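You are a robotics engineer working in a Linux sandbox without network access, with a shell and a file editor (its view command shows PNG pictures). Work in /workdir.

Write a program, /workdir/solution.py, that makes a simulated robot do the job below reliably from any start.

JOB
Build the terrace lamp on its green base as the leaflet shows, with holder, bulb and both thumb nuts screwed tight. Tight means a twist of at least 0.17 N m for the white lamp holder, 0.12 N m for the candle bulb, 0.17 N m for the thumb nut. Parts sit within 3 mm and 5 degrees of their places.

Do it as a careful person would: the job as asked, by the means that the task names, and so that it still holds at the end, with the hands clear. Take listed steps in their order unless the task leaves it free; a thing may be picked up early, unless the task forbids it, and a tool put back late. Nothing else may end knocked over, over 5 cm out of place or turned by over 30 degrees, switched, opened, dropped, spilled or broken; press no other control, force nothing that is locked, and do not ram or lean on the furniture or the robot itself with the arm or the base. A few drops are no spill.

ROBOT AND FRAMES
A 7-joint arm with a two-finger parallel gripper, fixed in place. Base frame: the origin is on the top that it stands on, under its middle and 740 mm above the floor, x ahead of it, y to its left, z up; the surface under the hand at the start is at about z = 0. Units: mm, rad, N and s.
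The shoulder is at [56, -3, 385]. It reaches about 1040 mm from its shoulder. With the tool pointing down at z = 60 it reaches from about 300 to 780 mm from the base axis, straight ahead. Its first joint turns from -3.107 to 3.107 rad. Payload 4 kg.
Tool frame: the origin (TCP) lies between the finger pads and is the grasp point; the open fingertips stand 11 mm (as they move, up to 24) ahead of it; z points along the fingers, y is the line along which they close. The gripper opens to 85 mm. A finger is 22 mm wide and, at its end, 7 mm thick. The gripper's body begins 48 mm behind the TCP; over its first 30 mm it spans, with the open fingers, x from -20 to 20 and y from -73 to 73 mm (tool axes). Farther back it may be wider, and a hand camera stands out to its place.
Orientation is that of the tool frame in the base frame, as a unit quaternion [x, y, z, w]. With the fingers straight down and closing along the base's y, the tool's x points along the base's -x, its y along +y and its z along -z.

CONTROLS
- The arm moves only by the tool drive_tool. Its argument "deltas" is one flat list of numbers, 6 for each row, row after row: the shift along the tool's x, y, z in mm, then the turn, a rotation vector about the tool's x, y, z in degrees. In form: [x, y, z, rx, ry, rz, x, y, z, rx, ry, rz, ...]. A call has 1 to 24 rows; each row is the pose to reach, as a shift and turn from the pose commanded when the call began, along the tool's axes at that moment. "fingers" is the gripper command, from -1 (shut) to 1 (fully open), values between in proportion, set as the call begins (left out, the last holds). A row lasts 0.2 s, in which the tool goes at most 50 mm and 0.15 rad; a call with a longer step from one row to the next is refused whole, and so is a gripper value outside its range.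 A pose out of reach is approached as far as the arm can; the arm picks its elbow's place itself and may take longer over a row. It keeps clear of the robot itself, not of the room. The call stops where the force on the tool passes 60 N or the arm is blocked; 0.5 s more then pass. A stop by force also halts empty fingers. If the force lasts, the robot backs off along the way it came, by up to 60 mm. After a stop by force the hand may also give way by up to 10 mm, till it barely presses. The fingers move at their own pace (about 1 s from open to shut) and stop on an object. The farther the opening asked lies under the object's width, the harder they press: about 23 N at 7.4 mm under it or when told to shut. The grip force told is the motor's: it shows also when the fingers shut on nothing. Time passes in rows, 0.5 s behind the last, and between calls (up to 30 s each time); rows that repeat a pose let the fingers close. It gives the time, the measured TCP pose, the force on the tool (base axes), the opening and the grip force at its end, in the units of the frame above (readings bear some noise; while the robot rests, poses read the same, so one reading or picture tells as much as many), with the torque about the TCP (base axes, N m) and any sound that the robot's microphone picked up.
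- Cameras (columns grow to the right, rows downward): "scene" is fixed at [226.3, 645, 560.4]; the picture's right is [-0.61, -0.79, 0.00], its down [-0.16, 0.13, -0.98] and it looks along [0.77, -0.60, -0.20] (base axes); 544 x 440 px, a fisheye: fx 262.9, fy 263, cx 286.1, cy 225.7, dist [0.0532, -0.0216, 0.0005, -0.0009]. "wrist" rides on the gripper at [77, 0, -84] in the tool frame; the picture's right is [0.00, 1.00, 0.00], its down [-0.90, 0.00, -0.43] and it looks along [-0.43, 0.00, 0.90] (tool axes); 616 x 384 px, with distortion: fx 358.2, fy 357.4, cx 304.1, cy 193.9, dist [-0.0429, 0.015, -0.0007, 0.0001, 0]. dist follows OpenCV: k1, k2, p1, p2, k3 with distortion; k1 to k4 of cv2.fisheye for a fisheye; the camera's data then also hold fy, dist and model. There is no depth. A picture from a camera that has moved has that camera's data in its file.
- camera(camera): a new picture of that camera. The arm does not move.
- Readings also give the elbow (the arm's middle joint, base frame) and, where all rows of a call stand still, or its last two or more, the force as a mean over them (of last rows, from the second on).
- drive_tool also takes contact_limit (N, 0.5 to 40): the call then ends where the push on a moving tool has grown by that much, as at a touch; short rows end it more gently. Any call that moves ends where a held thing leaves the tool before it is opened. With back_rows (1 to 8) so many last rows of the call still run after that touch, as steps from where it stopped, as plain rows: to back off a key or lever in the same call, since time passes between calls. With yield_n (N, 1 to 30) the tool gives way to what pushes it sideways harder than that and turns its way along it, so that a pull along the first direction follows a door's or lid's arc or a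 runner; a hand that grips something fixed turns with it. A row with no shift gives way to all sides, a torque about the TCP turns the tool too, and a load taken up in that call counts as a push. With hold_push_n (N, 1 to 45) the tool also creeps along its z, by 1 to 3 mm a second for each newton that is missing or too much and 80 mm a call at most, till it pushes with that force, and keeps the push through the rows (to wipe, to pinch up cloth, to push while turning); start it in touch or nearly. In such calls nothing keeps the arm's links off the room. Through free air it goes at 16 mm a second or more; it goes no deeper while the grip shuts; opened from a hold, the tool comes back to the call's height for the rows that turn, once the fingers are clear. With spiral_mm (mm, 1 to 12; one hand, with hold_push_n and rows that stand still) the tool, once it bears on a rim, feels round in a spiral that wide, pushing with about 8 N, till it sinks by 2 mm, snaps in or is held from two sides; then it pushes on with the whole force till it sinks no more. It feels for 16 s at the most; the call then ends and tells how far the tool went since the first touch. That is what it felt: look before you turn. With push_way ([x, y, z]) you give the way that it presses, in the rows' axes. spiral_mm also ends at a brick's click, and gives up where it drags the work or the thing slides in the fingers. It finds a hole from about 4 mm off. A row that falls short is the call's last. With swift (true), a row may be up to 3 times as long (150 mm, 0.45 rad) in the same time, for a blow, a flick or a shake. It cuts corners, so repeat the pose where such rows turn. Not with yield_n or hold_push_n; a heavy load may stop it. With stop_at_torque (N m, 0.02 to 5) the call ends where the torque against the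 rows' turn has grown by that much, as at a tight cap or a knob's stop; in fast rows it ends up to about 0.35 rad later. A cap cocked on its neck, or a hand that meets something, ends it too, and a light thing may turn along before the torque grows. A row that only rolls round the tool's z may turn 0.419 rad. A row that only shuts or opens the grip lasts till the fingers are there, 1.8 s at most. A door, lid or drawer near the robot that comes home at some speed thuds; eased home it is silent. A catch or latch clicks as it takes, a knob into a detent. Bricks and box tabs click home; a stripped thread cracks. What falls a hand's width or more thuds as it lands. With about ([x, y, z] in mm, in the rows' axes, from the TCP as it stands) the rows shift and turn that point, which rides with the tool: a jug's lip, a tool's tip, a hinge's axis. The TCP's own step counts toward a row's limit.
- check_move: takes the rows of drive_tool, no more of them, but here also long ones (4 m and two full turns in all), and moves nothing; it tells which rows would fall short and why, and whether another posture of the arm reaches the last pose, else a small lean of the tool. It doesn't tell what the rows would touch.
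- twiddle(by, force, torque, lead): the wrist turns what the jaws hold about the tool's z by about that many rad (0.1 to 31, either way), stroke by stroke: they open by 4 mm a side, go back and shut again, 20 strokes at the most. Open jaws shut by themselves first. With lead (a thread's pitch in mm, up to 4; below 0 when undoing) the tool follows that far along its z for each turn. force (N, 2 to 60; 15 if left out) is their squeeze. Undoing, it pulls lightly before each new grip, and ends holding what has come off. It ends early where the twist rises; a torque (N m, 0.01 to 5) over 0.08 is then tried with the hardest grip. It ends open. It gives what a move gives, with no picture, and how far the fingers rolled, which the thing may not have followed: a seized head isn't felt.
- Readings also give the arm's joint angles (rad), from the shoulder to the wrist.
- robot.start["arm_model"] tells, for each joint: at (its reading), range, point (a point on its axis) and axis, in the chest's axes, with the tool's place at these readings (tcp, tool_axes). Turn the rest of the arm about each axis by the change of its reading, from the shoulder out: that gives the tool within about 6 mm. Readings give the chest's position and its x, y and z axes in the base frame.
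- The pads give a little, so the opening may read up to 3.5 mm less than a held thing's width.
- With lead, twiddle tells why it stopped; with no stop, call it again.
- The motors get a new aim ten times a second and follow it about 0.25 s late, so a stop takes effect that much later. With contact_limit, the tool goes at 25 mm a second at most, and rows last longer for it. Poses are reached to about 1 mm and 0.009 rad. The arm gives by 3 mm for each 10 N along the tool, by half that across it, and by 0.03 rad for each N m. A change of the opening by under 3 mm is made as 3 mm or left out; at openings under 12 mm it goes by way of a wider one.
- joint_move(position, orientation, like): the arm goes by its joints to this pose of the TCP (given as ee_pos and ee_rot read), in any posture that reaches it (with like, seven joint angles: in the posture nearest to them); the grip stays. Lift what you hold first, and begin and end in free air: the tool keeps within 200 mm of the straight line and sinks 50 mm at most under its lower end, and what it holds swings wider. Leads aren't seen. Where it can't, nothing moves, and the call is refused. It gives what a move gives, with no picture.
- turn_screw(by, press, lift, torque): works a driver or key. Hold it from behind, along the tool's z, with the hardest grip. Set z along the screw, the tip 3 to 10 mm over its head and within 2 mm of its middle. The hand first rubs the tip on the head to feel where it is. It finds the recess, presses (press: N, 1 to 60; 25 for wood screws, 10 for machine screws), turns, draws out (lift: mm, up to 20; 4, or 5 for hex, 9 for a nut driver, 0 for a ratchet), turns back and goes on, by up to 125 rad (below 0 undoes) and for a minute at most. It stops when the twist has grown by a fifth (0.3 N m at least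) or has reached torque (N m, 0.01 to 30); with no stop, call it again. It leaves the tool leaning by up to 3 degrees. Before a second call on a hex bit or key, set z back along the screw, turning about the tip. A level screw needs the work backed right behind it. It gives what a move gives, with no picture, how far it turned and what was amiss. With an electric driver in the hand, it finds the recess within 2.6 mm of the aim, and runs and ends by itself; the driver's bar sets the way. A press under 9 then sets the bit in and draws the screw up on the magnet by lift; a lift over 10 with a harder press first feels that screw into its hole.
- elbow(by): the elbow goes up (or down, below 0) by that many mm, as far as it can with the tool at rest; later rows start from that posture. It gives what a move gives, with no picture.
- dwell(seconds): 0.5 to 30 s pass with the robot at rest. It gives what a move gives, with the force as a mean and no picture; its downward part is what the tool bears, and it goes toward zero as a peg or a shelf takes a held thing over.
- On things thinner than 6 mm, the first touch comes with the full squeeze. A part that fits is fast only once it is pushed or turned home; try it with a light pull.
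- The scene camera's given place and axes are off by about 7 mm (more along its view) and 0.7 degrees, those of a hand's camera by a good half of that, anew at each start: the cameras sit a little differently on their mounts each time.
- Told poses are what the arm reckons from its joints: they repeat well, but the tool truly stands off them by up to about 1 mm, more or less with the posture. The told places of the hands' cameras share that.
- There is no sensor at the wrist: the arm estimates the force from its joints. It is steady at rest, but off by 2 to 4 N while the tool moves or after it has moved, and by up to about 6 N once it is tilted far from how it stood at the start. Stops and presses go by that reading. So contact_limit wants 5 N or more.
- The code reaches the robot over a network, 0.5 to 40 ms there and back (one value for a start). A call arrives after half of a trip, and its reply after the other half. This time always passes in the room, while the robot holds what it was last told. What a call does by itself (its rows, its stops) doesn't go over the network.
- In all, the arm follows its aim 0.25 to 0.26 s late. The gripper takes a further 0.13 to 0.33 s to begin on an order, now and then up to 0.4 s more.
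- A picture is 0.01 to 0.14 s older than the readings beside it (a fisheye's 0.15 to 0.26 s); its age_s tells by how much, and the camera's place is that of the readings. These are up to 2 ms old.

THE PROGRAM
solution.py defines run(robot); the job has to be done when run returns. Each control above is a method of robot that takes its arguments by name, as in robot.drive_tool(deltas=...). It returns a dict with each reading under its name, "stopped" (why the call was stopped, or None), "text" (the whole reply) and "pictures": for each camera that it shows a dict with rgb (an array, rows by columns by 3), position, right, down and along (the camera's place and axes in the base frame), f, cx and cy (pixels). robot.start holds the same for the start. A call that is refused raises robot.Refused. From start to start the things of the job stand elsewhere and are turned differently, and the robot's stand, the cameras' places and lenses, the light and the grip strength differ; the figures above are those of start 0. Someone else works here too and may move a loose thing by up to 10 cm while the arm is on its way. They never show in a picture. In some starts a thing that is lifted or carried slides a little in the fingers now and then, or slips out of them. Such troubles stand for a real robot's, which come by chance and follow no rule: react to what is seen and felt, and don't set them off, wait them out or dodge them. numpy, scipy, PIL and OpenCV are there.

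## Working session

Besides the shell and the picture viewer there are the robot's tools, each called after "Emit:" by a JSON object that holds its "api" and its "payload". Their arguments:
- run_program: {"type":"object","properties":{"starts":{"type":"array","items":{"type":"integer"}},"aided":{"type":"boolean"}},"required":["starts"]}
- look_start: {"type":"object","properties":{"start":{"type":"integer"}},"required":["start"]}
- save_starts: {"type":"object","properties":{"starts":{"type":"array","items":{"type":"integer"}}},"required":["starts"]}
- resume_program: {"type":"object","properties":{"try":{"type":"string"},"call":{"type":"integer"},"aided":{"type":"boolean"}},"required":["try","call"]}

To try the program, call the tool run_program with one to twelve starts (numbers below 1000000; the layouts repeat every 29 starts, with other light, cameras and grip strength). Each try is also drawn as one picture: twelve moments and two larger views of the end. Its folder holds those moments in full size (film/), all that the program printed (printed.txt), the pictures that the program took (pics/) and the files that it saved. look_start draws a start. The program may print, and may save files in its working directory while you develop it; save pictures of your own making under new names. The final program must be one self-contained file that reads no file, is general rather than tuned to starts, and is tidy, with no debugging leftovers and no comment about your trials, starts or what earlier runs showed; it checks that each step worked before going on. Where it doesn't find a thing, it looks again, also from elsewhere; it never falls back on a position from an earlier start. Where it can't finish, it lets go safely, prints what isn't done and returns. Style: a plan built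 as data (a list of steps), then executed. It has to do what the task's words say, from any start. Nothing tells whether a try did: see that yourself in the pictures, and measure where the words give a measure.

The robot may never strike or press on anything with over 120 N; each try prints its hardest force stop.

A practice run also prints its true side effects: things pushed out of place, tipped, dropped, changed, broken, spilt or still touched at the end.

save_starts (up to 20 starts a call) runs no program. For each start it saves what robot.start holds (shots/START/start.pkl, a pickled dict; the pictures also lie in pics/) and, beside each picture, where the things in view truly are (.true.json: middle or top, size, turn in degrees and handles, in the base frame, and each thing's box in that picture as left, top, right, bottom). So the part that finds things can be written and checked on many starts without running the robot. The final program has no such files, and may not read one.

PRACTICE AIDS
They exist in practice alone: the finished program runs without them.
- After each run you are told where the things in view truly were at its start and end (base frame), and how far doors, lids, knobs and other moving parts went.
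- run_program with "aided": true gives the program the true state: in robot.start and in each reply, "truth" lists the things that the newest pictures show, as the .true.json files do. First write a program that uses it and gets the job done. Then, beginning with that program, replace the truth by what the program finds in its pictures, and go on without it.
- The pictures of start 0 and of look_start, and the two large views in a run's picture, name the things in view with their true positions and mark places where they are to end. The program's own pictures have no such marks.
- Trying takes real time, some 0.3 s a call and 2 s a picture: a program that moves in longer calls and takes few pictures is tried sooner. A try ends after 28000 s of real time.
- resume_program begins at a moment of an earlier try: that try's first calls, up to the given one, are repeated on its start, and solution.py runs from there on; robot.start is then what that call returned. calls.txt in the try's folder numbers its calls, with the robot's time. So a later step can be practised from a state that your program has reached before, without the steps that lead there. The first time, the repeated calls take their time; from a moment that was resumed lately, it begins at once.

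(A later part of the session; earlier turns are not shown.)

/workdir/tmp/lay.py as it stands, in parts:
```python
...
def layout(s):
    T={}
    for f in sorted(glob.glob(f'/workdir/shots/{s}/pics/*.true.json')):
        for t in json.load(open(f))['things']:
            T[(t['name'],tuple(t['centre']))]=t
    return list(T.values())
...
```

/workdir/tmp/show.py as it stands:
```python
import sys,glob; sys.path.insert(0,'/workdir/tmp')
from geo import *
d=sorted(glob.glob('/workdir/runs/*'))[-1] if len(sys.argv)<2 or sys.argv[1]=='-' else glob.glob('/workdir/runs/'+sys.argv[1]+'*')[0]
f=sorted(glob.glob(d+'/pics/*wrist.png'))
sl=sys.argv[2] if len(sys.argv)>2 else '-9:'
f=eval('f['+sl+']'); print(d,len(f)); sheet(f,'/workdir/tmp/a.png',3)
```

```bash
cd /workdir; cat tmp/lib1.py; echo -----; cat tmp/lib0.py; echo ----; cat tmp/m5.py; echo; cat tmp/geo.py
```

```text
import numpy as np, cv2, json, time
from scipy.spatial.transform import Rotation as Rot
np.set_printoptions(precision=2,suppress=True,linewidth=200)
CAM_P=np.array([77.,0,-84]); 
CAM_R=np.array([[0,1,0],[-0.9033,0,-0.4291],[-0.4291,0,0.9033]]).T
Z=np.array([0,0,1.])
def unit(v):
    v=np.asarray(v,float); return v/np.linalg.norm(v)
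def rot(axis,a):
    x,y,z=axis; K=np.array([[0,-z,y],[z,0,-x],[-y,x,0]])
    return np.eye(3)+np.sin(a)*K+(1-np.cos(a))*K@K
def rotvec(R): return Rot.from_matrix(R).as_rotvec()
def hd(a): return np.array([np.cos(a),np.sin(a),0.])
def frame(cam_dir,tilt=0.):
    """tool x (camera side) toward heading cam_dir; tilt>0 swings the fingers toward that heading"""
    h=hd(cam_dir); x=h*np.cos(tilt)+Z*np.sin(tilt); z=h*np.sin(tilt)-Z*np.cos(tilt)
    return np.column_stack([x,np.cross(z,x),z])
def tip(w): return 11+57.15*(np.sqrt(1-((w/2-5)/57.15)**2)-0.765)
MODEL={'arm_model': {'at': [-0.96813, 0.56898, 0.06981, 1.46084, -0.04119, 1.11404, -2.09562], 'range': [[-3.05433, 3.05433], [-2.19911, 2.19911], [-3.05433, 3.05433], [0.03491, 2.53073], [-3.05433, 3.05433], [-2.04204, 2.04204], [-3.05433, 3.05433]], 'point': [[60.0, 0.0, -128.3], [55.6, -3.0, 0.0], [114.6, -100.1, 177.3], [184.3, -190.1, 354.2], [283.5, -348.6, 261.9], [331.3, -430.7, 215.1], [331.3, -430.6, 47.6]], 'axis': [[0.0, 0.0, 1.0], [0.8238, 0.5668, 0.0], [-0.3054, 0.4439, -0.8424], [0.8551, 0.5171, -0.0376], [-0.4499, 0.7761, 0.4419], [0.865, 0.5017, -0.0006], [0.0009, -0.0005, 1.0]], 'slides': [False, False, False, False, False, False, False], 'tcp': [331.2, -430.5, -94.4], 'tool_axes': [[-1.0, -0.0009, 0.0009], [-0.0009, 1.0, 0.0005], [-0.0009, 0.0005, -1.0]]}, 'chest position': [-0.2, -0.0, 384.8], 'chest axes': [[1.0, 0.0, 0.0], [0.0, 1.0, 0.0], [0.0, 0.0, 1.0]]}
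class Kin:
    def __init__(s,start):
        m=start['arm_model']; o=np.array(start['chest position']); A=np.array(start['chest axes']).T
        s.at=np.array(m['at']); s.lim=np.array(m['range'])
        s.pt=np.array(m['point'])@A.T+o; s.ax=np.array([unit(a) for a in np.array(m['axis'])@A.T])
        s.tcp=A@m['tcp']+o; s.R=Rot.from_matrix(A@np.array(m['tool_axes']).T).as_matrix()
        s.hub=s.pt[0]*[1,1,0]
    def fk(s,q):
        R=np.eye(3); t=np.zeros(3); P=[];W=[]
        for i in range(7):
            P.append(R@s.pt[i]+t); W.append(R@s.ax[i])
            r=rot(s.ax[i],q[i]-s.at[i]); t=t+R@(s.pt[i]-r@s.pt[i]); R=R@r
        return R@s.tcp+t,R@s.R,np.array(P),np.array(W)
    def ik(s,p,R,q,free=(0,1,3,4,5,6),n=40):
        q=np.array(q,float); free=list(free)
        for _ in range(n):
            x,S,P,W=s.fk(q); e=np.r_[(p-x)/300,rotvec(R@S.T)]
            if np.abs(e).max()<1e-3: return q
            J=np.r_[np.cross(W,x-P).T/300,W.T][:,free]
            d=J.T@np.linalg.solve(J@J.T+1e-4*np.eye(6),e)
            q[free]+=d*min(1,.5/np.abs(d).max())
    def posture(s,p,R):
        w=p-R[:,2]*310-s.hub; az=np.arctan2(w[1],w[0]); best=None
        for j5,j6 in ((0,1.),(1.2,1.),(-1.2,1.),(0,-.5)):
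            q=s.ik(p,R,[az,.7,0,1.5,j5,j6,0])
            if q is None: continue
            q=(q+np.pi)%(2*np.pi)-np.pi
            for v in (q,(q*[1,1,1,1,1,-1,1]+[0,0,0,0,np.pi,0,np.pi]+np.pi)%(2*np.pi)-np.pi):
                if (v>s.lim[:,0]+.05).all() and (v<s.lim[:,1]-.05).all() and (best is None or abs(v[4])<abs(best[4])): best=v
            if best is not None: return best
class Arm:
    def __init__(s,robot):
        s.r=robot; s.take(robot.start)
        s.kin=Kin(MODEL)
    def take(s,o):
        s.o=o; s.p=np.array(o['ee_pos'],float); s.R=Rot.from_quat(o['ee_rot']).as_matrix(); s.q=np.array(o['joint angles']); return o
    def log(s,tag):
        o=s.o
        extra=[l for l in o['text'].split('\n') if l.split(':')[0] not in ('t','ee_pos','ee_rot','force','moment','width','grasp_force','joint angles','elbow','chest position','chest axes',"joints allow a turn about the tool's z of")]
        print(tag,'t',o['t'],'p',s.p,'F',o['force'],'M',o['moment'],'w',o['width'],o['grasp_force'],'q',s.q,o['stopped'] or '',extra)
    def rows(s,rows,**kw):
        return s.take(s.r.drive_tool(deltas=[float(x) for x in np.ravel(rows)],**kw))
    def go(s,p,R=None,step=40.,turn=0.13,hold=0,**kw):
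        p=np.asarray(p,float); R=s.R if R is None else R
        while True:
            d=s.R.T@(p-s.p); w=rotvec(s.R.T@R)
            n=max(1,int(np.ceil(max(np.linalg.norm(d)/step,np.linalg.norm(w)/turn))))
            m=min(n,24-hold)
            o=s.rows([np.r_[d,np.degrees(w)]*min(i,m)/n for i in range(1,m+1+hold)],**kw)
            if o['stopped'] or m==n or 'out of reach' in o['text']: return o
    def jmove(s,p,R):
        p=np.asarray(p,float); q=s.kin.posture(p,R)
        o=s.take(s.r.joint_move(position=[float(x) for x in p],orientation=[float(x) for x in Rot.from_matrix(R).as_quat()],like=[float(x) for x in q])); return o
    def grip(s,w):
        return s.rows([0]*6,fingers=float(np.clip(w/42.5-1,-1,1)))
    def pic(s,c='wrist'):
        return s.r.camera(camera=c)['pictures'][c]

def truth(a,name):
    o=a.r.camera(camera='scene')
    print('   truth',[(t['centre'],t['yaw'],t['tilt'],t['foot_top_z']) for t in o['truth'] if name in t['name']])
-----
import numpy as np, cv2, json
from scipy.spatial.transform import Rotation as Rot
CAM_P=np.array([77.,0,-84]); 
CAM_R=np.array([[0,1,0],[-0.9033,0,-0.4291],[-0.4291,0,0.9033]]).T
def unit(v):
    v=np.asarray(v,float); return v/np.linalg.norm(v)
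class Arm:
    def __init__(s,robot):
        s.r=robot; s.take(robot.start); s.sync()
    def take(s,o):
        s.o=o; s.p=np.array(o['ee_pos'],float); s.R=Rot.from_quat(o['ee_rot']).as_matrix(); return o
    def sync(s):
        s.cp=s.p.copy(); s.cR=s.R.copy()
    def go(s,p,R=None,step=45.,turn=0.14,**kw):
        p=np.asarray(p,float); R=s.cR if R is None else R
        while True:
            d=s.cR.T@(p-s.cp); w=Rot.from_matrix(s.cR.T@R).as_rotvec()
            n=max(1,int(np.ceil(max(np.linalg.norm(d)/step,np.linalg.norm(w)/turn))))
            m=min(n,24)
            rows=[]
            for i in range(1,m+1): rows+=list(d*i/n)+list(np.degrees(w*i/n))
            o=s.take(s.r.drive_tool(deltas=[float(x) for x in rows],**kw))
            s.cp=s.cp+s.cR@d*m/n; s.cR=s.cR@Rot.from_rotvec(w*m/n).as_matrix()
            if o['stopped']:
                print('STOP',o['stopped']); s.sync(); return o
            if np.linalg.norm(s.p-s.cp)>8:
                print('SHORT',s.p,s.cp,o['text']); s.sync(); return o
            if m==n: return o
    def jmove(s,p,R,**kw):
        o=s.take(s.r.joint_move(position=[float(x) for x in p],orientation=[float(x) for x in Rot.from_matrix(R).as_quat()],**kw)); s.sync(); return o
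    def pic(s,c='wrist'):
        o=s.r.camera(camera=c); s.last=o; return o['pictures'][c]
def cam_pose(pos,along,down):
    a=unit(along); d=np.asarray(down,float); d=unit(d-a*(d@a)); r=np.cross(d,a)
    R=np.column_stack([r,d,a])@CAM_R.T
    return np.asarray(pos,float)-R@CAM_P,R
def down_R(yaw):
    c,s=np.cos(yaw),np.sin(yaw)
    return np.array([[-c,-s,0],[-s,c,0],[0,0,-1.]])
----
from geo import *
from scipy.optimize import least_squares
f=sorted(glob.glob('../runs/006_start0/pics/*wrist.png'))[1:]
x=np.load('he0.npy'); P=[adj(load(a),x) for a in f]
obs=[]
for i in (12,13,15,17):
    p=P[i]; im=cv2.resize(p['rgb'],None,fx=4,fy=4,interpolation=cv2.INTER_CUBIC).astype(float)
    m=((im[...,0]>165)&(im[...,0]-im[...,2]>14)).astype(np.uint8)
    n,l=cv2.connectedComponents(m); u=proj(p,[680,-42,20])[0]*4
    c=max(cv2.findContours((l==l[int(u[1]),int(u[0])]).astype(np.uint8),0,1)[0],key=len)[::6,0]
    obs.append((p,ray(p,(c+.5)/4-.5)))
def sd(Q,prof):
    best=None
    for a,b in zip(prof[:-1],prof[1:]):
        n=np.array([b[1]-a[1],a[0]-b[0]]); n/=np.linalg.norm(n); d=(Q-a)@n
        best=d if best is None else np.maximum(best,d)
    return best
def res(v,show=False):
    c=v[:3]; ax=np.array([np.cos(v[3])*np.cos(v[4]),np.sin(v[3])*np.cos(v[4]),np.sin(v[4])])
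    pr=np.array([[0,v[5]],[v[6],v[5]],[v[7],v[8]],[v[9],v[10]],[v[11],v[12]],[v[13],v[14]],[v[15],42],[0,42]])
    out=[]
    for p,d in obs:
        t=(d@(c-p['position']))[:,None]+np.linspace(-45,45,181)
        X=p['position']+d[:,None]*t[...,None]-c; h=X@ax; r=np.linalg.norm(X-h[...,None]*ax,axis=-1)
        out.append(sd(np.stack([r,h],-1),pr).min(1))
    if show: print(pr+[0,42],c,ax)
    return np.concatenate(out)
r=least_squares(res,[684,-44,18,np.radians(160),-.2,-22,9,15,-10,17.5,2,15,18,9,34,3],loss='soft_l1',f_scale=.3)
print(np.std(r.fun)); res(r.x,True); print(np.degrees(r.x[3:5]))
v=r.x; c=v[:3]; ax=np.array([np.cos(v[3])*np.cos(v[4]),np.sin(v[3])*np.cos(v[4]),np.sin(v[4])])
p=P[12]; side=np.cross(ax,p['position']-c); side/=np.linalg.norm(side); k=12
s,h=np.mgrid[-22:22:1/k,-50:50:1/k]
m=proj(p,(c+h[...,None]*ax+s[...,None]*side).reshape(-1,3)).reshape(*s.shape,2).astype(np.float32)
im=cv2.remap(p['rgb'][:,:,::-1],m[...,0],m[...,1],cv2.INTER_CUBIC)
for a in range(0,90,5): cv2.line(im,((a+8)*k,0),((a+8)*k,44*k),(0,255,255),1); cv2.putText(im,str(a),((a+8)*k,15),0,.5,(0,0,255))
for a in range(-20,21,5): cv2.line(im,(0,(a+22)*k),(100*k,(a+22)*k),(0,255,255),1)
cv2.imwrite('a.png',im)

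import numpy as np, cv2, json, glob
def load(path):
    d=json.load(open(path.replace('.png','.json')))
    d={k:(np.array(v,float) if isinstance(v,list) else v) for k,v in d.items()}
    d['rgb']=cv2.imread(path)[:,:,::-1].copy(); return d
def camR(p):
    R=np.column_stack([p['right'],p['down'],p['along']]); u,s,vt=np.linalg.svd(R); return u@vt
def K(p): return np.array([[p['f'],0,p['cx']],[0,p['fy'],p['cy']],[0,0,1.]])
def proj(p,X):
    X=np.atleast_2d(np.asarray(X,float)); c=(X-p['position'])@camR(p)
    if p['model']=='fisheye': return cv2.fisheye.projectPoints(c[:,None],np.zeros(3),np.zeros(3),K(p),p['dist'])[0][:,0]
    return cv2.projectPoints(c,np.zeros(3),np.zeros(3),K(p),p['dist'])[0][:,0]
def ray(p,uv):
    uv=np.atleast_2d(np.asarray(uv,float))[:,None]
    n=(cv2.fisheye.undistortPoints if p['model']=='fisheye' else cv2.undistortPoints)(uv,K(p),p['dist'])[:,0]
    d=np.c_[n,np.ones(len(n))]@camR(p).T; return d/np.linalg.norm(d,axis=1)[:,None]
def onz(p,uv,z):
    d=ray(p,uv); return p['position']+d*((z-p['position'][2])/d[:,2])[:,None]
def tri(obs):
    A=np.zeros((3,3)); b=np.zeros(3)
    for p,uv in obs:
        d=ray(p,uv)[0]; M=np.eye(3)-np.outer(d,d); A+=M; b+=M@p['position']
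    return np.linalg.solve(A,b)
def sheet(files,out,cols=3,label=True):
    ims=[]
    for f in files:
        im=cv2.imread(f) if isinstance(f,str) else f
        if label and isinstance(f,str): cv2.putText(im,f.split('/')[-1][:3],(5,20),0,.7,(0,255,255),2)
        ims.append(im)
    h=max(i.shape[0] for i in ims); w=max(i.shape[1] for i in ims)
    ims=[cv2.copyMakeBorder(i,0,h-i.shape[0],0,w-i.shape[1],cv2.BORDER_CONSTANT) for i in ims]
    while len(ims)%cols: ims.append(np.zeros_like(ims[0]))
    cv2.imwrite(out,np.vstack([np.hstack(ims[i:i+cols]) for i in range(0,len(ims),cols)]))
from scipy.spatial.transform import Rotation as Rot
def adj(p,x):
    q=dict(p); R=camR(p); q['position']=p['position']+R@x[:3]; R=R@Rot.from_rotvec(x[3:6]).as_matrix()
    q['right'],q['down'],q['along']=R.T
    return q
def circ(c,r,z,n=72):
    t=np.linspace(0,2*np.pi,n,endpoint=False); return np.c_[c[0]+r*np.cos(t),c[1]+r*np.sin(t),np.full(n,z)]
def crop(p,X,half,k,pts=(),gain=1.0):
    u=proj(p,X)[0]; x0,y0=u[0]-half[0],u[1]-half[1]
    M=np.array([[k,0,-x0*k],[0,k,-y0*k]])
    im=cv2.warpAffine(p['rgb'][:,:,::-1],M,(int(2*half[0]*k),int(2*half[1]*k)),flags=cv2.INTER_CUBIC)
    im=(255*(im/255.)**(1/gain)).astype(np.uint8)
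    for C in pts:
        for q in (proj(p,C)-[x0,y0])*k:
            cv2.circle(im,(int(q[0]*16),int(q[1]*16)),16,(255,0,255),-1,cv2.LINE_AA,4)
    return im
```

View /workdir/start0/pics/000_scene.png

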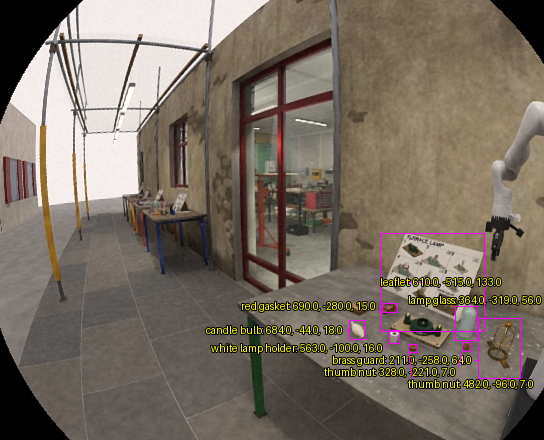

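```bash
cd /workdir/tmp; python lay.py >/dev/null; cp a.png b.png; python show.py 033_start33 '1:10'; python -c "
from lay import *
for t in layout(0): print(t)
"; ls ../runs/033_start33; cat ../runs/033_start33/calls.txt | head -8
```

```text
/workdir/runs/033_start33 9
{'name': 'red gasket', 'centre': [690.0, -280.0, 15.0], 'size': [58.0, 58.0, 5.0], 'yaw': 90.0, 'tilt': 0, 'foot_top_z': [12.0, 17.0], 'box': [387, 341, 428, 372]}
{'name': 'lamp glass', 'centre': [364.0, -319.0, 56.0], 'size': [60.0, 60.0, 111.0], 'yaw': -83.0, 'tilt': 0, 'foot_top_z': [0.0, 111.0], 'box': [379, 105, 467, 194]}
{'name': 'brass guard', 'centre': [211.0, -258.0, 64.0], 'size': [156.0, 78.0, 127.0], 'yaw': 129.0, 'tilt': 0, 'foot_top_z': [0.0, 127.0], 'box': [414, -5, 557, 38]}
{'name': 'white lamp holder', 'centre': [563.0, -100.0, 16.0], 'size': [30.0, 30.0, 31.0], 'yaw': -125.0, 'tilt': 0, 'foot_top_z': [0.0, 31.0], 'box': [540, 270, 579, 305]}
{'name': 'candle bulb', 'centre': [684.0, -44.0, 18.0], 'size': [35.0, 35.0, 84.0], 'yaw': -129.0, 'tilt': 102, 'foot_top_z': [-14.0, 50.0], 'box': [557, 327, 591, 371]}
{'name': 'thumb nut', 'centre': [328.0, -221.0, 7.0], 'size': [25.0, 25.0, 14.0], 'yaw': -56.0, 'tilt': 0, 'foot_top_z': [0.0, 14.0], 'box': [494, 87, 525, 115]}
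{'name': 'thumb nut', 'centre': [482.0, -96.0, 7.0], 'size': [25.0, 25.0, 14.0], 'yaw': -131.0, 'tilt': 0, 'foot_top_z': [0.0, 14.0], 'box': [566, 220, 593, 242]}
{'name': 'leaflet', 'centre': [610.0, -515.0, 133.0], 'size': [420.0, 193.0, 265.0], 'yaw': 172.0, 'tilt': 0, 'foot_top_z': [0.0, 265.0], 'box': [131, 155, 340, 393]}
calls.txt
film
film.png
pics
printed.txt
solution.py
1 1.1 s drive_tool
2 9.0 s joint_move
3 9.0 s camera
4 10.8 s joint_move
5 10.9 s camera
6 13.1 s joint_move
7 13.1 s camera
8 14.9 s joint_move
```

View /workdir/tmp/b.png

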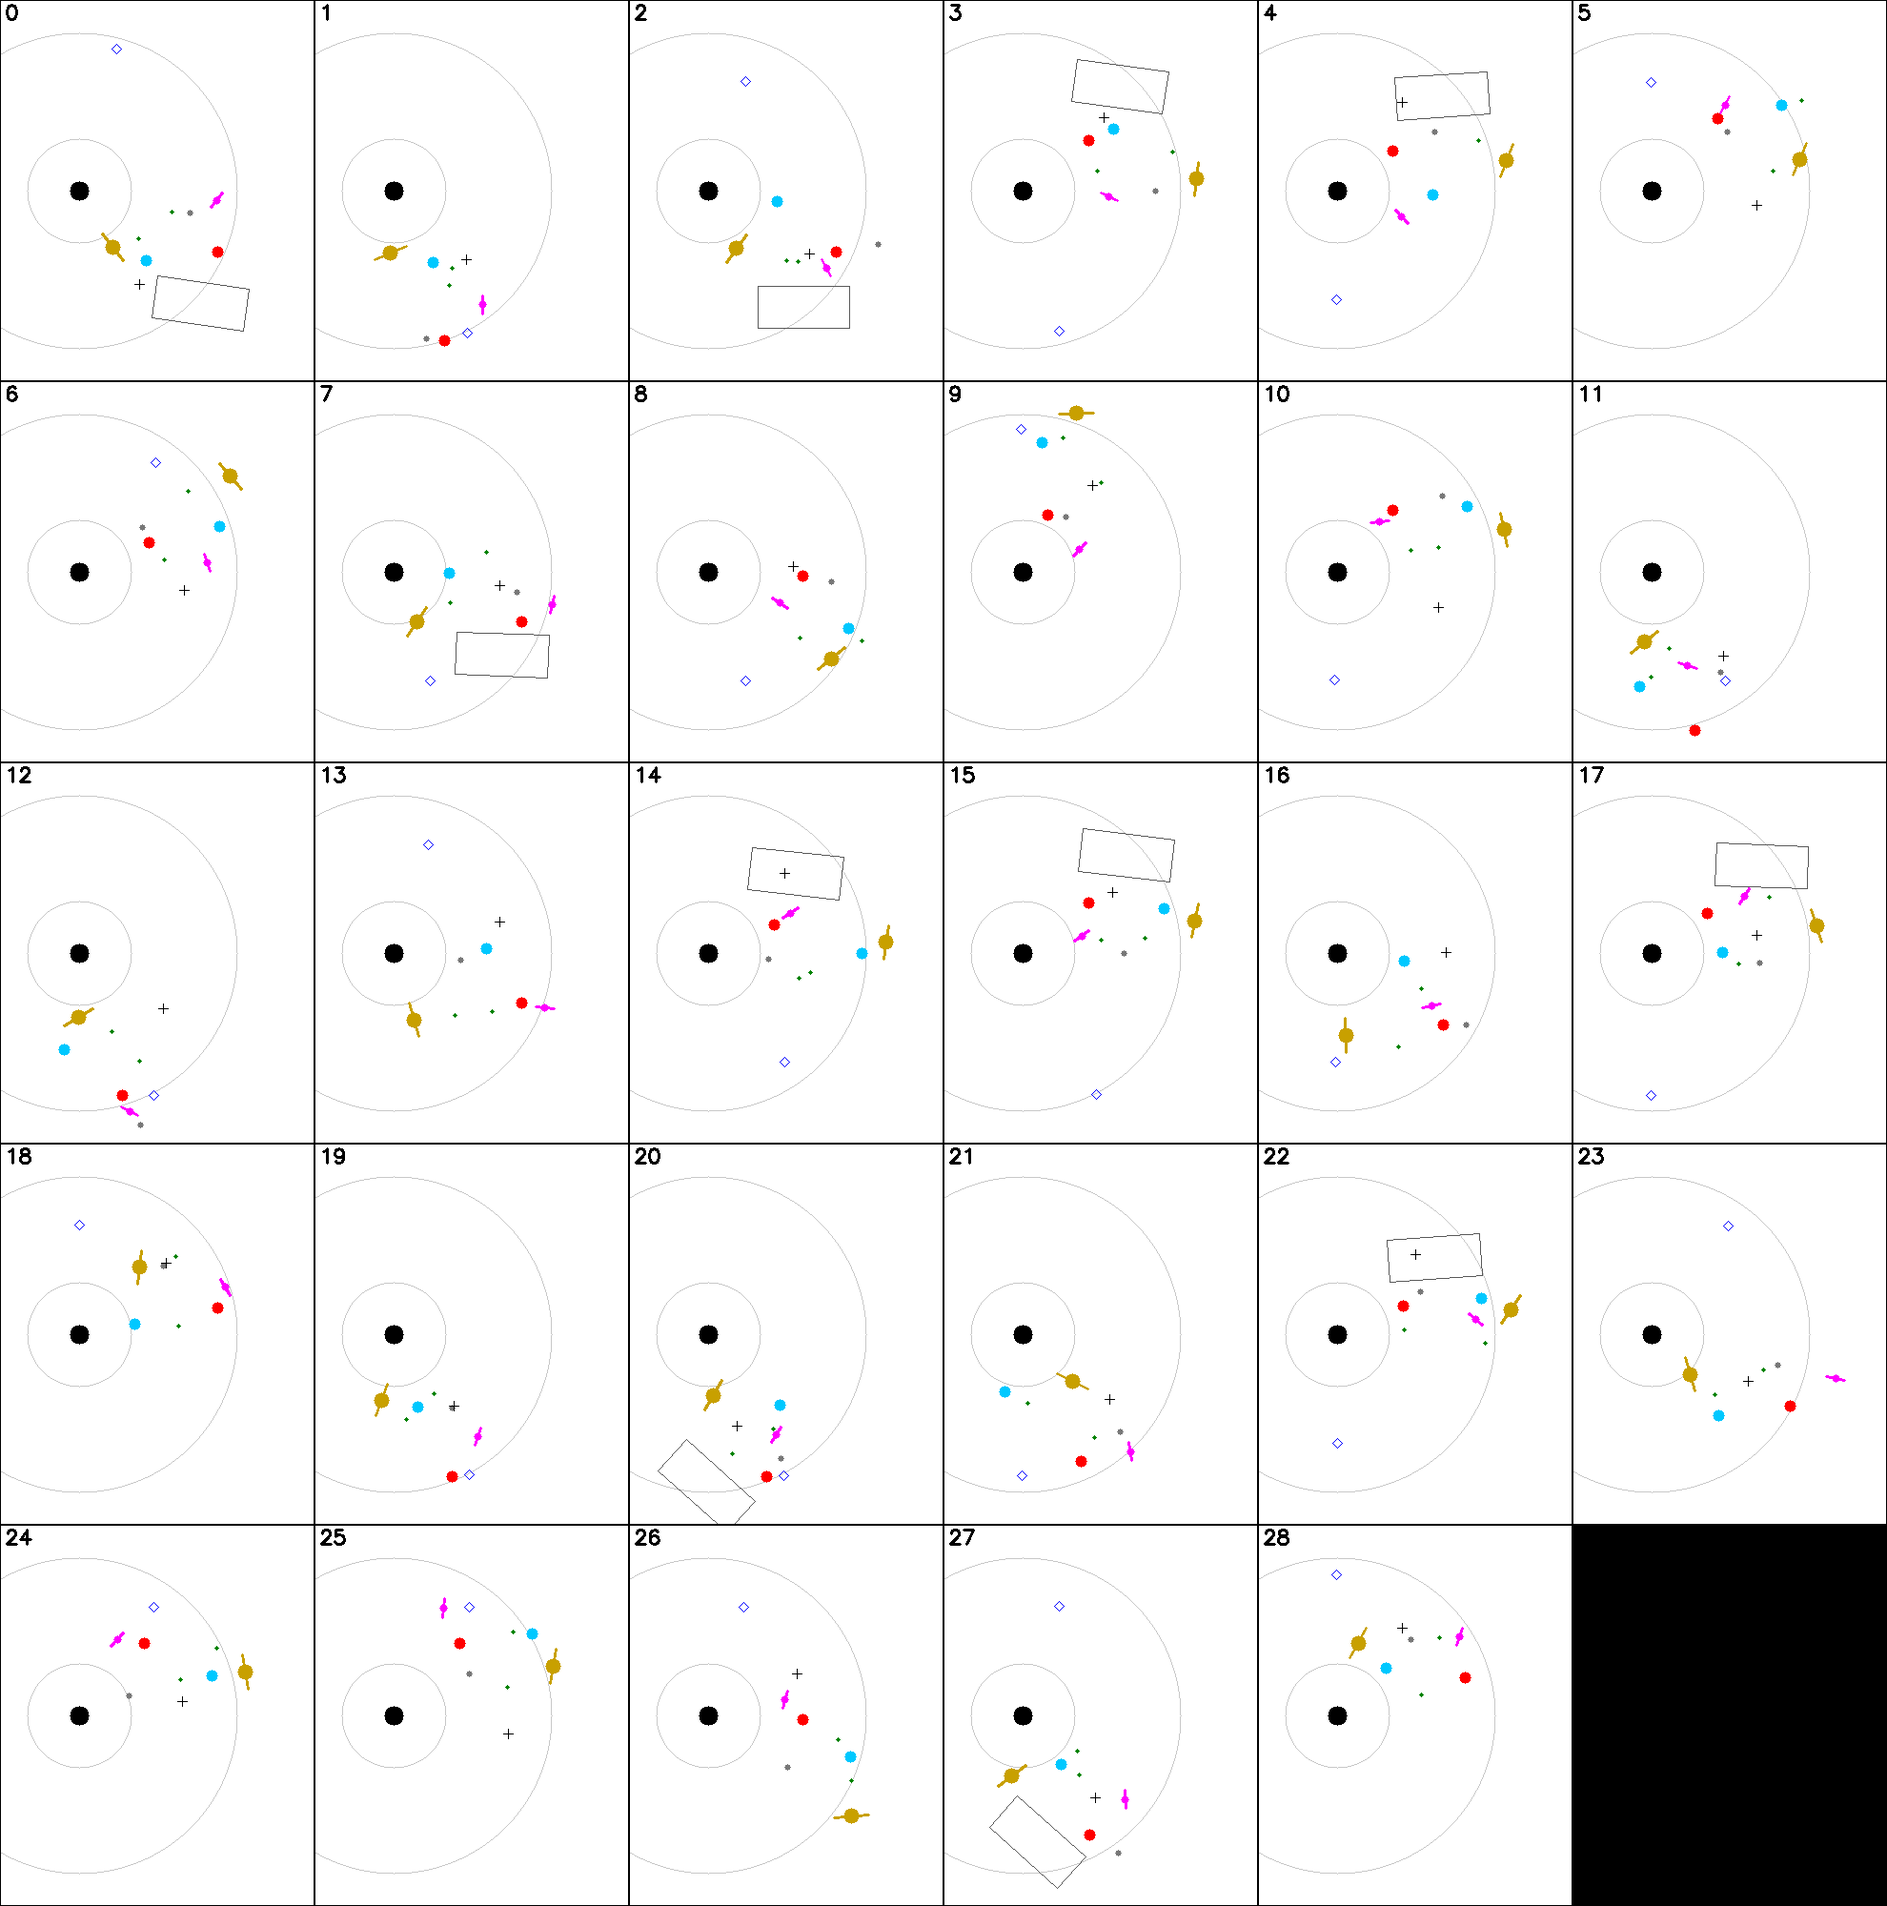

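View /workdir/tmp/a.png

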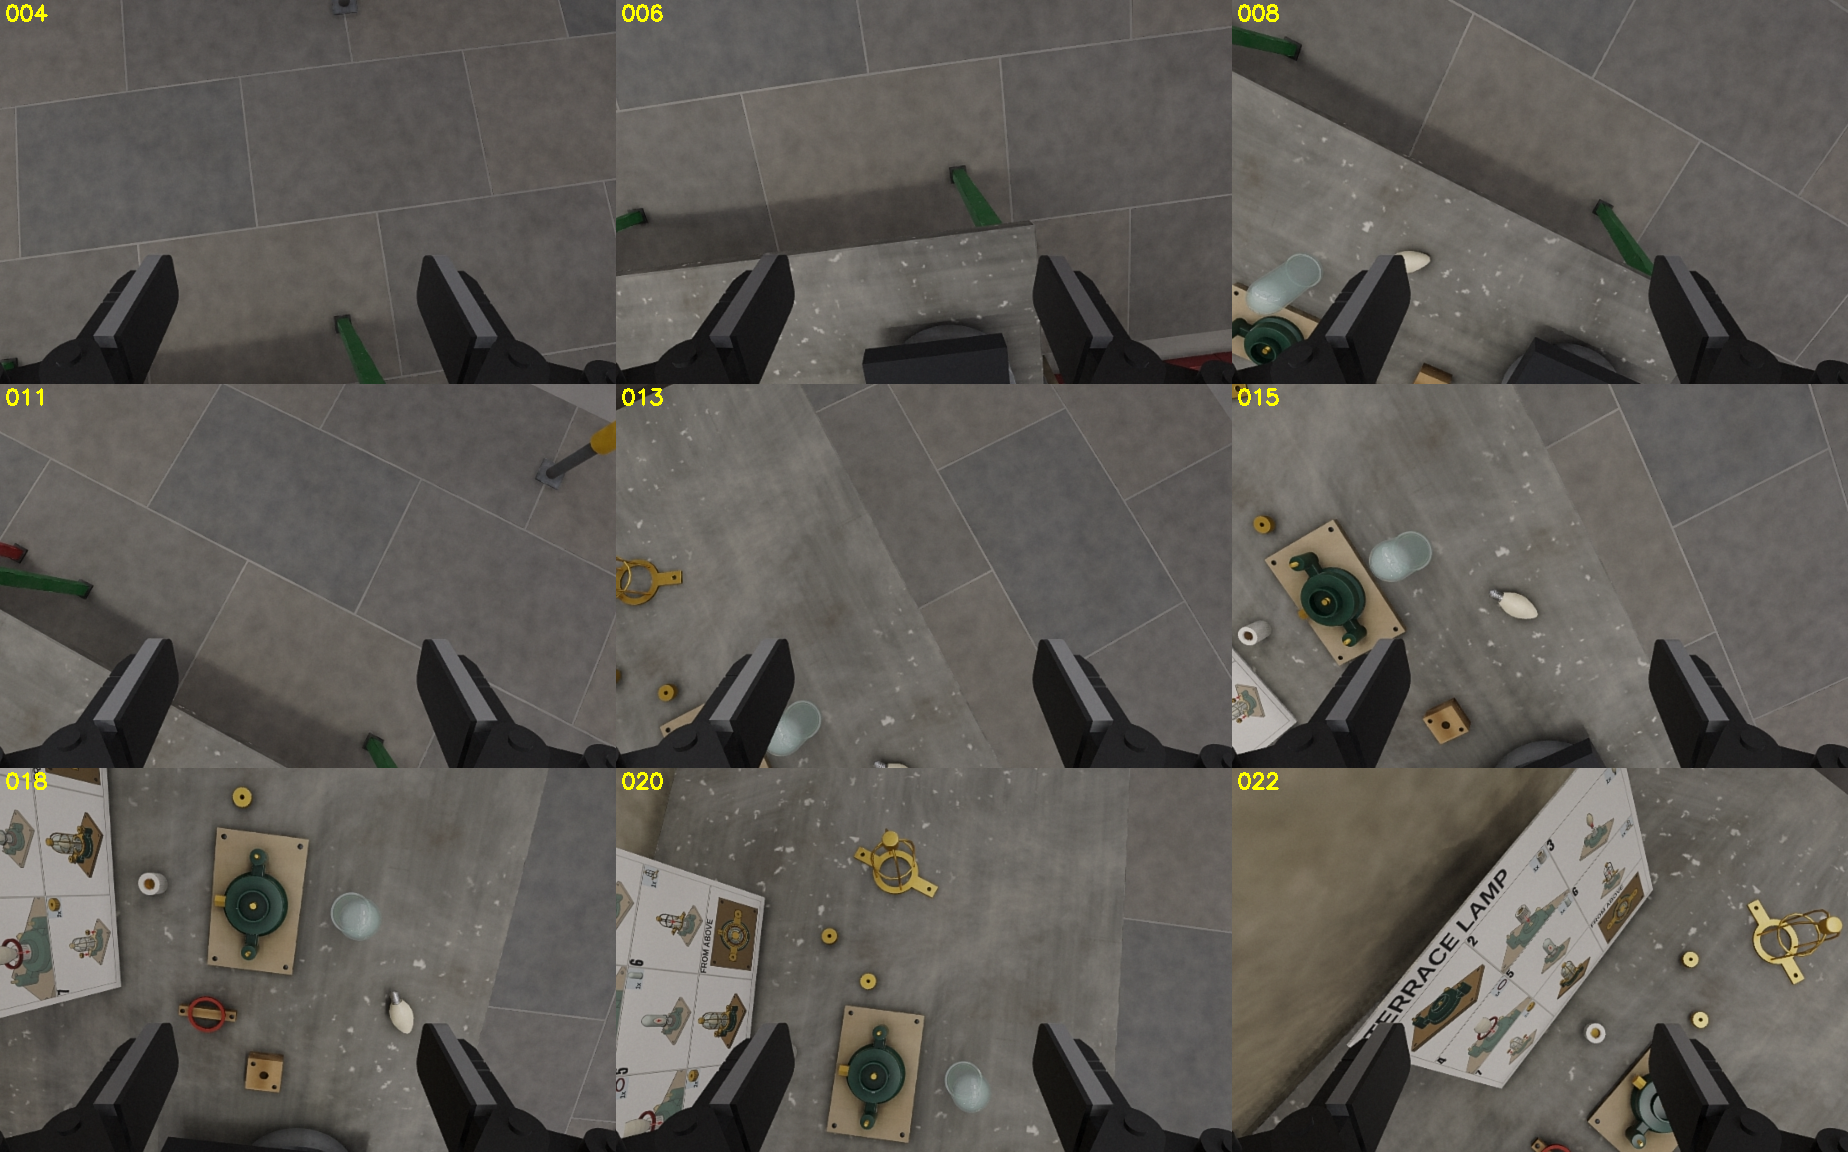

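```bash
cd /workdir; for r in runs/02[6-9]* runs/03[0-2]*; do echo "== $r $(wc -l < $r/calls.txt) $(grep -c 'about' $r/solution.py) $(grep -c twiddle $r/solution.py)"; done; sed -n '/^def truth/,$p' runs/027*/solution.py | tail -n +4 | head -70; tail -n 30 runs/027*/printed.txt | cut -c1-220; grep -h "twiddle" runs/0[01]*/solution.py | sort | uniq | head; grep -h "rose to" runs/0*/printed.txt | tail -2 | cut -c1-600
```

```text
== runs/026_start0 222 2 0
== runs/027_start0 278 2 0
== runs/028_start0 316 2 2
== runs/029_start0 404 1 1
== runs/030_start29 5 2 0
== runs/030_start30 9 2 0
== runs/030_start31 9 2 0
== runs/030_start32 9 2 0
== runs/030_start33 9 2 0
== runs/030_start34 9 2 0
== runs/030_start35 7 2 0
== runs/030_start36 5 2 0
== runs/030_start37 1 2 0
== runs/030_start38 5 2 0
== runs/030_start39 3 2 0
== runs/030_start40 9 2 0
== runs/031_start29 31 2 0
== runs/031_start31 36 2 0
== runs/031_start37 31 2 0
== runs/032_start29 28 2 0

def gt(a,name,near):
    o=a.r.camera(camera='wrist')
    t=[t for t in o['truth'] if name in t['name'] and np.linalg.norm(np.array(t['centre'])-near)<60]
    for u in t: print('   ',name,u['centre'],u['yaw'],u['tilt'],u['foot_top_z'])
def swing(a,piv,ang,dz=0,step=8.,hold=0,**kw):
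    n=int(np.ceil(abs(ang)/step)); ax=a.R.T@Z
    return a.rows([np.r_[ax*dz*min(i,n)/n,ax*ang*min(i,n)/n] for i in range(0,n+1+hold)],about=[float(x) for x in piv],**kw)
def run(robot):
    a=Arm(robot); B=np.array([509.8,-220.1,0]); S=B-[66,0,0]
    th=np.radians(20); R=frame(0,th); h=hd(0)
    corner=R@[-11,0,24]; off=-corner+Z*2.5-7*h      # TCP from nut bottom centre
    piv=-R.T@off
    swing(a,piv,-15,fingers=-1)
    for k in range(21):
        o=swing(a,piv,120,step=15,swift=True,fingers=34/42.5-1); m0=o['moment'][2]
        o=swing(a,piv,-120,-.33,step=15,swift=True,fingers=-1)
        print(k,o['t'],a.p+a.R@piv-S,o['force'],m0,o['moment'],o['width'],o['grasp_force'],o.get('sound'),o['stopped'],a.q)
        if k%3==0 or k>13: gt(a,'nut',a.p)
        if o['stopped']: break
    a.grip(34); a.log('end')
3 398.5 [-0.59  0.54 53.51] [-1.7, 2.5, 1.0] 0.12 [-0.15, 0.02, 0.22] 24.8 22.8 None None [-0.25  0.79  0.13  2.21 -0.85 -0.21  0.14]
    nut [444.0, -220.0, 61.0] 84.0 0 [54.0, 68.0]
4 404.6 [-0.73  0.89 52.88] [-1.5, 2.4, 2.1] 0.07 [0.15, -0.06, 0.13] 23.2 22.8 None None [-0.25  0.79  0.13  2.2  -0.85 -0.19  0.15]
5 410.3 [-0.56  0.31 52.93] [-2.5, 2.0, 2.0] -0.03 [0.07, -0.22, 0.13] 24.8 22.8 None None [-0.21  0.79  0.19  2.19 -0.81 -0.15  0.1 ]
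6 416.2 [-0.72  0.24 52.91] [-1.6, 2.2, 1.2] 0.08 [-0.02, -0.22, 0.23] 24.8 22.5 None None [-0.18  0.79  0.23  2.19 -0.79 -0.12  0.07]
    nut [444.0, -220.0, 60.0] 83.0 0 [53.0, 67.0]
7 422.0 [-0.96  0.8  52.38] [-2.0, 2.7, 1.2] 0.17 [0.01, 0.14, 0.22] 23.2 23.2 None None [-0.17  0.8   0.25  2.18 -0.73 -0.1   0.02]
8 428.3 [-0.4  -0.2  52.16] [-1.2, -0.3, 1.9] 0.06 [-0.07, 0.03, 0.18] 24.8 23.0 None None [-0.13  0.81  0.3   2.17 -0.64 -0.05 -0.09]
9 434.2 [-0.78 -0.02 51.06] [-2.2, 0.9, 1.2] 0.11 [0.13, -0.23, 0.18] 24.8 23.1 None None [-0.12  0.81  0.31  2.17 -0.62 -0.05 -0.11]
    nut [444.0, -220.0, 59.0] 83.0 0 [52.0, 66.0]
10 440.1 [-1.06  0.51 51.35] [-2.3, 1.5, 0.3] 0.09 [0.24, -0.18, 0.17] 23.2 22.9 None None [-0.1   0.81  0.33  2.16 -0.57 -0.04 -0.17]
11 446.1 [-0.79  0.1  50.91] [-1.1, 2.7, 1.3] 0.11 [-0.16, 0.11, 0.04] 24.8 22.9 None None [-0.12  0.81  0.32  2.15 -0.52 -0.02 -0.2 ]
12 452.5 [-1.03  0.9  49.86] [-1.1, 1.0, 0.7] 0.23 [0.2, -0.33, 0.17] 24.8 23.0 None None [-0.14  0.81  0.31  2.15 -0.61 -0.02 -0.11]
    nut [444.0, -220.0, 58.0] 84.0 0 [51.0, 65.0]
13 459.1 [-0.96  0.31 50.26] [-2.6, 1.6, 0.7] 0.1 [0.26, -0.27, 0.21] 23.2 22.9 None None [-0.13  0.81  0.32  2.15 -0.67 -0.   -0.05]
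14 464.9 [-0.42 -0.08 50.55] [-0.9, 0.6, 1.5] -0.02 [-0.02, -0.18, -0.03] 24.3 22.2 None None [-0.14  0.81  0.31  2.15 -0.64 -0.01 -0.07]
    nut [444.0, -220.0, 57.0] -137.0 0 [50.0, 64.0]
15 471.0 [-0.4  -0.39 50.14] [-2.6, 0.0, 0.7] 0.1 [0.0, -0.31, 0.12] 24.8 22.1 None None [-0.14  0.81  0.31  2.14 -0.62 -0.01 -0.09]
    nut [444.0, -220.0, 57.0] -144.0 0 [50.0, 64.0]
16 476.8 [-0.24 -0.19 49.53] [-2.1, -1.7, 1.2] 0.06 [-0.15, -0.21, 0.17] 24.8 23.0 None None [-0.15  0.81  0.3   2.15 -0.66 -0.01 -0.04]
    nut [444.0, -220.0, 57.0] -144.0 0 [50.0, 64.0]
17 482.4 [-0.39 -0.27 49.33] [-1.9, 1.2, 1.0] 0.02 [-0.02, -0.18, 0.19] 24.8 22.5 None None [-0.15  0.81  0.3   2.14 -0.65 -0.01 -0.06]
    nut [444.0, -220.0, 57.0] -144.0 0 [50.0, 64.0]
18 488.1 [-0.26 -0.33 48.9 ] [-3.0, -0.2, 0.1] 0.08 [-0.28, -0.4, 0.21] 24.8 22.5 None None [-0.15  0.81  0.31  2.13 -0.68  0.01 -0.01]
    nut [444.0, -220.0, 57.0] -145.0 0 [50.0, 64.0]
19 493.6 [-0.27 -0.45 48.57] [-3.0, -0.8, 2.9] 0.11 [0.16, 0.01, 0.3] 24.8 23.2 None None [-0.18  0.81  0.28  2.14 -0.64  0.01 -0.04]
    nut [444.0, -220.0, 57.0] -146.0 0 [50.0, 64.0]
20 499.2 [-0.43  0.2  48.24] [-2.7, 1.6, 1.7] -0.1 [-0.5, -0.18, 0.41] 24.8 22.7 None None [-0.18  0.81  0.29  2.13 -0.67  0.02 -0.01]
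    nut [444.0, -220.0, 57.0] -146.0 0 [50.0, 64.0]
end t 500.8 p [ 440.1 -217.2   76.8] F [-5.3, 0.6, 0.1] M [-0.37, -0.2, 0.4] w 33.3 0.0 q [-0.19  0.8   0.27  2.14 -0.67  0.01 -0.01]  ['mean force: [-3.96, 0.72, 0.69]']
        o=a.take(robot.twiddle(by=1,lead=1.5,torque=tq)); a.log(f'tw{tq}'); truth(a,'holder')
        o=a.take(robot.twiddle(by=by,lead=1.0,torque=0.22)); a.log(f'tw{by}'); print({k:v for k,v in o.items() if k not in ('text','truth','pictures','chest axes','chest position','joint angles','elbow','ee_pos','ee_rot','force','moment')}); truth(a,'holder')
tw6.28 t 153.2 p [ 510.  -219.6   77.8] F [0.5, 0.1, 1.4] M [-0.23, 0.05, 0.04] w 44.5 0.0 q [-0.19  0.92  0.43  1.68 -0.57  0.66 -1.03] the twist at the wrist rose to the torque asked for ['mean force: [0.51, 0.47, 1.37]', 'fingers rolled: 0.017', 'strokes: 2', 'stopped: the twist at the wrist rose to the torque asked for']
{'stopped': 'the twist at the wrist rose to the torque asked for', 't': 153.2, 'mean force': [0.51, 0.47, 1.37], 'width': 44.5, 'grasp_force': 0.0, 'fingers rolled': 0.017, 'strokes': 2}
```

```bash
cd /workdir; sed -n '/^def run/,$p' runs/028*/solution.py; cat runs/028*/printed.txt | cut -c1-260 | tail -42; sed -n '/^def run/,$p' runs/029*/solution.py; cat runs/029*/printed.txt | cut -c1-200 | tail -30
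```

```text
def run(robot):
    a=Arm(robot); B=np.array([509.8,-220.1,0]); S=B-[66,0,0]
    th=np.radians(20); R=frame(0,th); h=hd(0)
    corner=R@[-11,0,24]; off=-corner+Z*2.5-7*h      # TCP from nut bottom centre
    piv=-R.T@off
    swing(a,piv,80,2.5,fingers=34/42.5-1)
    for ang,step in ((30,3),(30,6),(20,2),(45,4),(30,3)):
        o=swing(a,piv,-ang,step=step,fingers=-1); print(ang,step,a.p+a.R@piv-S,o['force'],o['moment'],o['width'])
        for k in range(2): print('     ',robot.dwell(seconds=.5)['moment'])
        o=a.grip(34); print('  open',o['force'],o['moment']); gt(a,'nut',a.p)
        swing(a,piv,ang,fingers=34/42.5-1)
    # upright, short twiddle
    a.go(S+Z*110-Z*0+[-20,0,0],frame(np.radians(40),0)); a.log('up')
    a.go(S+Z*100,step=5,contact_limit=6); a.log('dn');a.go(S+Z*78,step=5,contact_limit=6); a.log('dn')
    o=a.take(robot.twiddle(by=0.25,force=23,torque=0.25,lead=1)); print(o['text']); gt(a,'nut',a.p)
    for k in range(8):
        o=a.rows([[0,0,0,0,0,2*i] for i in range(1,6)],contact_limit=6); a.log('roll'); 
        if o['stopped']: break
  open [0.0, -0.3, 1.2] [-0.15, 0.18, 0.11]
    nut [444.0, -220.0, 57.0] -147.0 0 [50.0, 64.0]
30 6 [-0.25  0.29 50.63] [0.1, 0.3, 1.1] [-0.31, 0.03, 0.27] 24.8
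      [-0.27, 0.02, 0.16]
      [-0.42, 0.09, 0.17]
  open [0.7, 0.3, 0.2] [-0.33, 0.07, 0.12]
    nut [444.0, -220.0, 57.0] -147.0 0 [50.0, 64.0]
20 2 [ 0.24  0.52 50.75] [0.0, 0.4, 1.0] [-0.18, -0.02, 0.35] 24.3
      [-0.27, 0.06, 0.25]
      [-0.03, -0.04, 0.28]
  open [-0.2, -0.1, 1.0] [-0.14, 0.0, 0.13]
    nut [444.0, -220.0, 57.0] -147.0 0 [50.0, 64.0]
45 4 [ 0.23 -0.15 50.22] [-1.1, 1.3, 1.7] [-0.18, -0.14, 0.06] 24.3
      [-0.11, -0.15, -0.02]
      [-0.1, -0.16, -0.01]
  open [-0.6, 0.7, 1.7] [-0.27, -0.1, 0.05]
    nut [444.0, -220.0, 57.0] -148.0 0 [50.0, 64.0]
30 3 [-0.16  0.12 50.93] [-1.7, 0.4, 1.1] [-0.23, -0.15, 0.2] 24.8
      [-0.16, -0.21, 0.07]
      [-0.37, -0.13, 0.07]
  open [-1.8, 0.3, 0.8] [-0.26, -0.18, 0.02]
    nut [444.0, -220.0, 57.0] -148.0 0 [50.0, 64.0]
up t 543.4 p [ 423.8 -220.   109.7] F [0.8, 1.3, -0.6] M [-0.28, 0.26, 0.04] w 33.9 0.1 q [-0.75  0.76 -0.3   1.92  0.42  0.52  0.86]  []
dn t 545.0 p [ 444.1 -219.3  100. ] F [-1.0, 1.4, -0.1] M [-0.44, -0.1, 0.08] w 33.9 0.2 q [-0.72  0.8  -0.29  1.86  0.41  0.54  0.84]  []
dn t 546.5 p [ 443.6 -220.8   78.1] F [-0.1, 0.9, 1.9] M [-0.4, -0.08, 0.05] w 33.9 0.0 q [-0.7   0.85 -0.27  1.87  0.43  0.49  0.83]  []
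t: 552.5
ee_pos: [443.1, -220.2, 77.7]
ee_rot: [0.975, 0.222, 0.0, -0.003]
force: [0.7, 1.6, 1.3]
mean force: [0.69, 1.55, 1.17]
moment: [-0.37, 0.08, 0.07]
width: 38.1
grasp_force: 0.0
joint angles: [-0.668, 0.84, -0.211, 1.871, 0.342, 0.469, 0.665]
elbow: [301.0, -198.0, 667.0]
chest position: [-0.2, -0.0, 384.8]
chest axes: [[1.0, 0.0, 0.0], [0.0, 1.0, 0.0], [0.0, 0.0, 1.0]]
fingers rolled: 0.244
strokes: 1
    nut [444.0, -220.0, 57.0] -148.0 0 [50.0, 64.0]
roll t 554.0 p [ 442.8 -217.4   77.6] F [-1.8, 5.9, -0.3] M [-0.64, -0.35, 0.5] w 38.1 0.1 q [-0.62  0.83 -0.15  1.89  0.29  0.44  0.54]  []
roll t 555.3 p [ 442.  -213.3   77.6] F [-1.5, 2.2, 0.0] M [-0.33, -0.29, 0.2] w 38.1 0.1 q [-0.58  0.82 -0.12  1.91  0.27  0.42  0.48] stopped in row 4: the force on the tool changed by as much as was asked; the commanded pose now lies on the row's line, as f
def run(robot):
    a=Arm(robot); B=np.array([509.8,-220.1,0]); S=B-[66,0,0]
    a.go(S+Z*77,frame(np.radians(47),0)); a.log('at')
    for f in (-.2,-1,-1):
        o=roll(a,19,2,fingers=f); print(f,hdg(a),o['moment'][2],o['width'],ms(a)); a.grip(34); print('   open',hdg(a),ms(a)); roll(a,-19,5)
    gt(a,'nut',a.p)
    for f in (-.2,-1):
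      for tq in (.12,.2,.3):
        a.grip((f+1)*42.5); h0=hdg(a); o=roll(a,19,1,stop_at_torque=tq); print(f,tq,h0,hdg(a),o['stopped']); a.grip(34); a.go(S+Z*77,frame(np.radians(47),0))
    gt(a,'nut',a.p)
    roll(a,19,5); roll(a,-19,3,fingers=-1); gt(a,'nut',a.p); a.grip(34)
    o=a.take(robot.twiddle(by=0.33,force=23,torque=0.2,lead=1)); print(o['text'][-200:]); gt(a,'nut',a.p)
at t 553.6 p [ 442.5 -222.5   77.3] F [-2.4, -1.4, -0.8] M [-0.07, -0.35, -0.13] w 38.1 0.5 q [-0.72  0.85 -0.29  1.87  0.48  0.48  0.91]  []
-0.2 27.9 0.06 33.9 [0.06 0.05 0.06 0.06 0.05 0.06 0.06 0.06]
   open 28.0 [0.06 0.06 0.06 0.06 0.05 0.05 0.05 0.05]
-1 27.9 0.19 24.8 [ 0.11 -0.01  0.03  0.12 -0.04  0.03  0.12 -0.04]
   open 27.7 [0.05 0.05 0.05 0.05 0.05 0.05 0.05 0.05]
-1 27.9 0.1 24.8 [ 0.09 -0.12  0.02 -0.05 -0.14 -0.04  0.06 -0.05]
   open 27.7 [0.02 0.02 0.02 0.02 0.02 0.02 0.02 0.02]
    nut [444.0, -220.0, 57.0] -149.0 0 [50.0, 64.0]
-0.2 0.12 46.5 40.2 stopped in row 8: the torque grew by the amount asked; the commanded pose is now the measured one
-0.2 0.2 46.7 28.1 None
-0.2 0.3 46.7 27.8 None
-1 0.12 47.0 46.8 stopped in row 4: the torque grew by the amount asked; the commanded pose is now the measured one
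-1 0.2 47.0 46.2 stopped in row 4: the torque grew by the amount asked; the commanded pose is now the measured one
-1 0.3 46.8 28.2 None
    nut [444.0, -220.0, 57.0] -151.0 0 [50.0, 64.0]
    nut [444.0, -220.0, 57.0] -151.0 0 [50.0, 64.0]
1, -0.222, 1.88, 0.356, 0.454, 0.721]
elbow: [297.9, -203.2, 666.9]
chest position: [-0.2, -0.0, 384.8]
chest axes: [[1.0, 0.0, 0.0], [0.0, 1.0, 0.0], [0.0, 0.0, 1.0]]
fingers rolled: 0.332
strokes: 2
    nut [444.0, -220.0, 57.0] -151.0 0 [50.0, 64.0]
```

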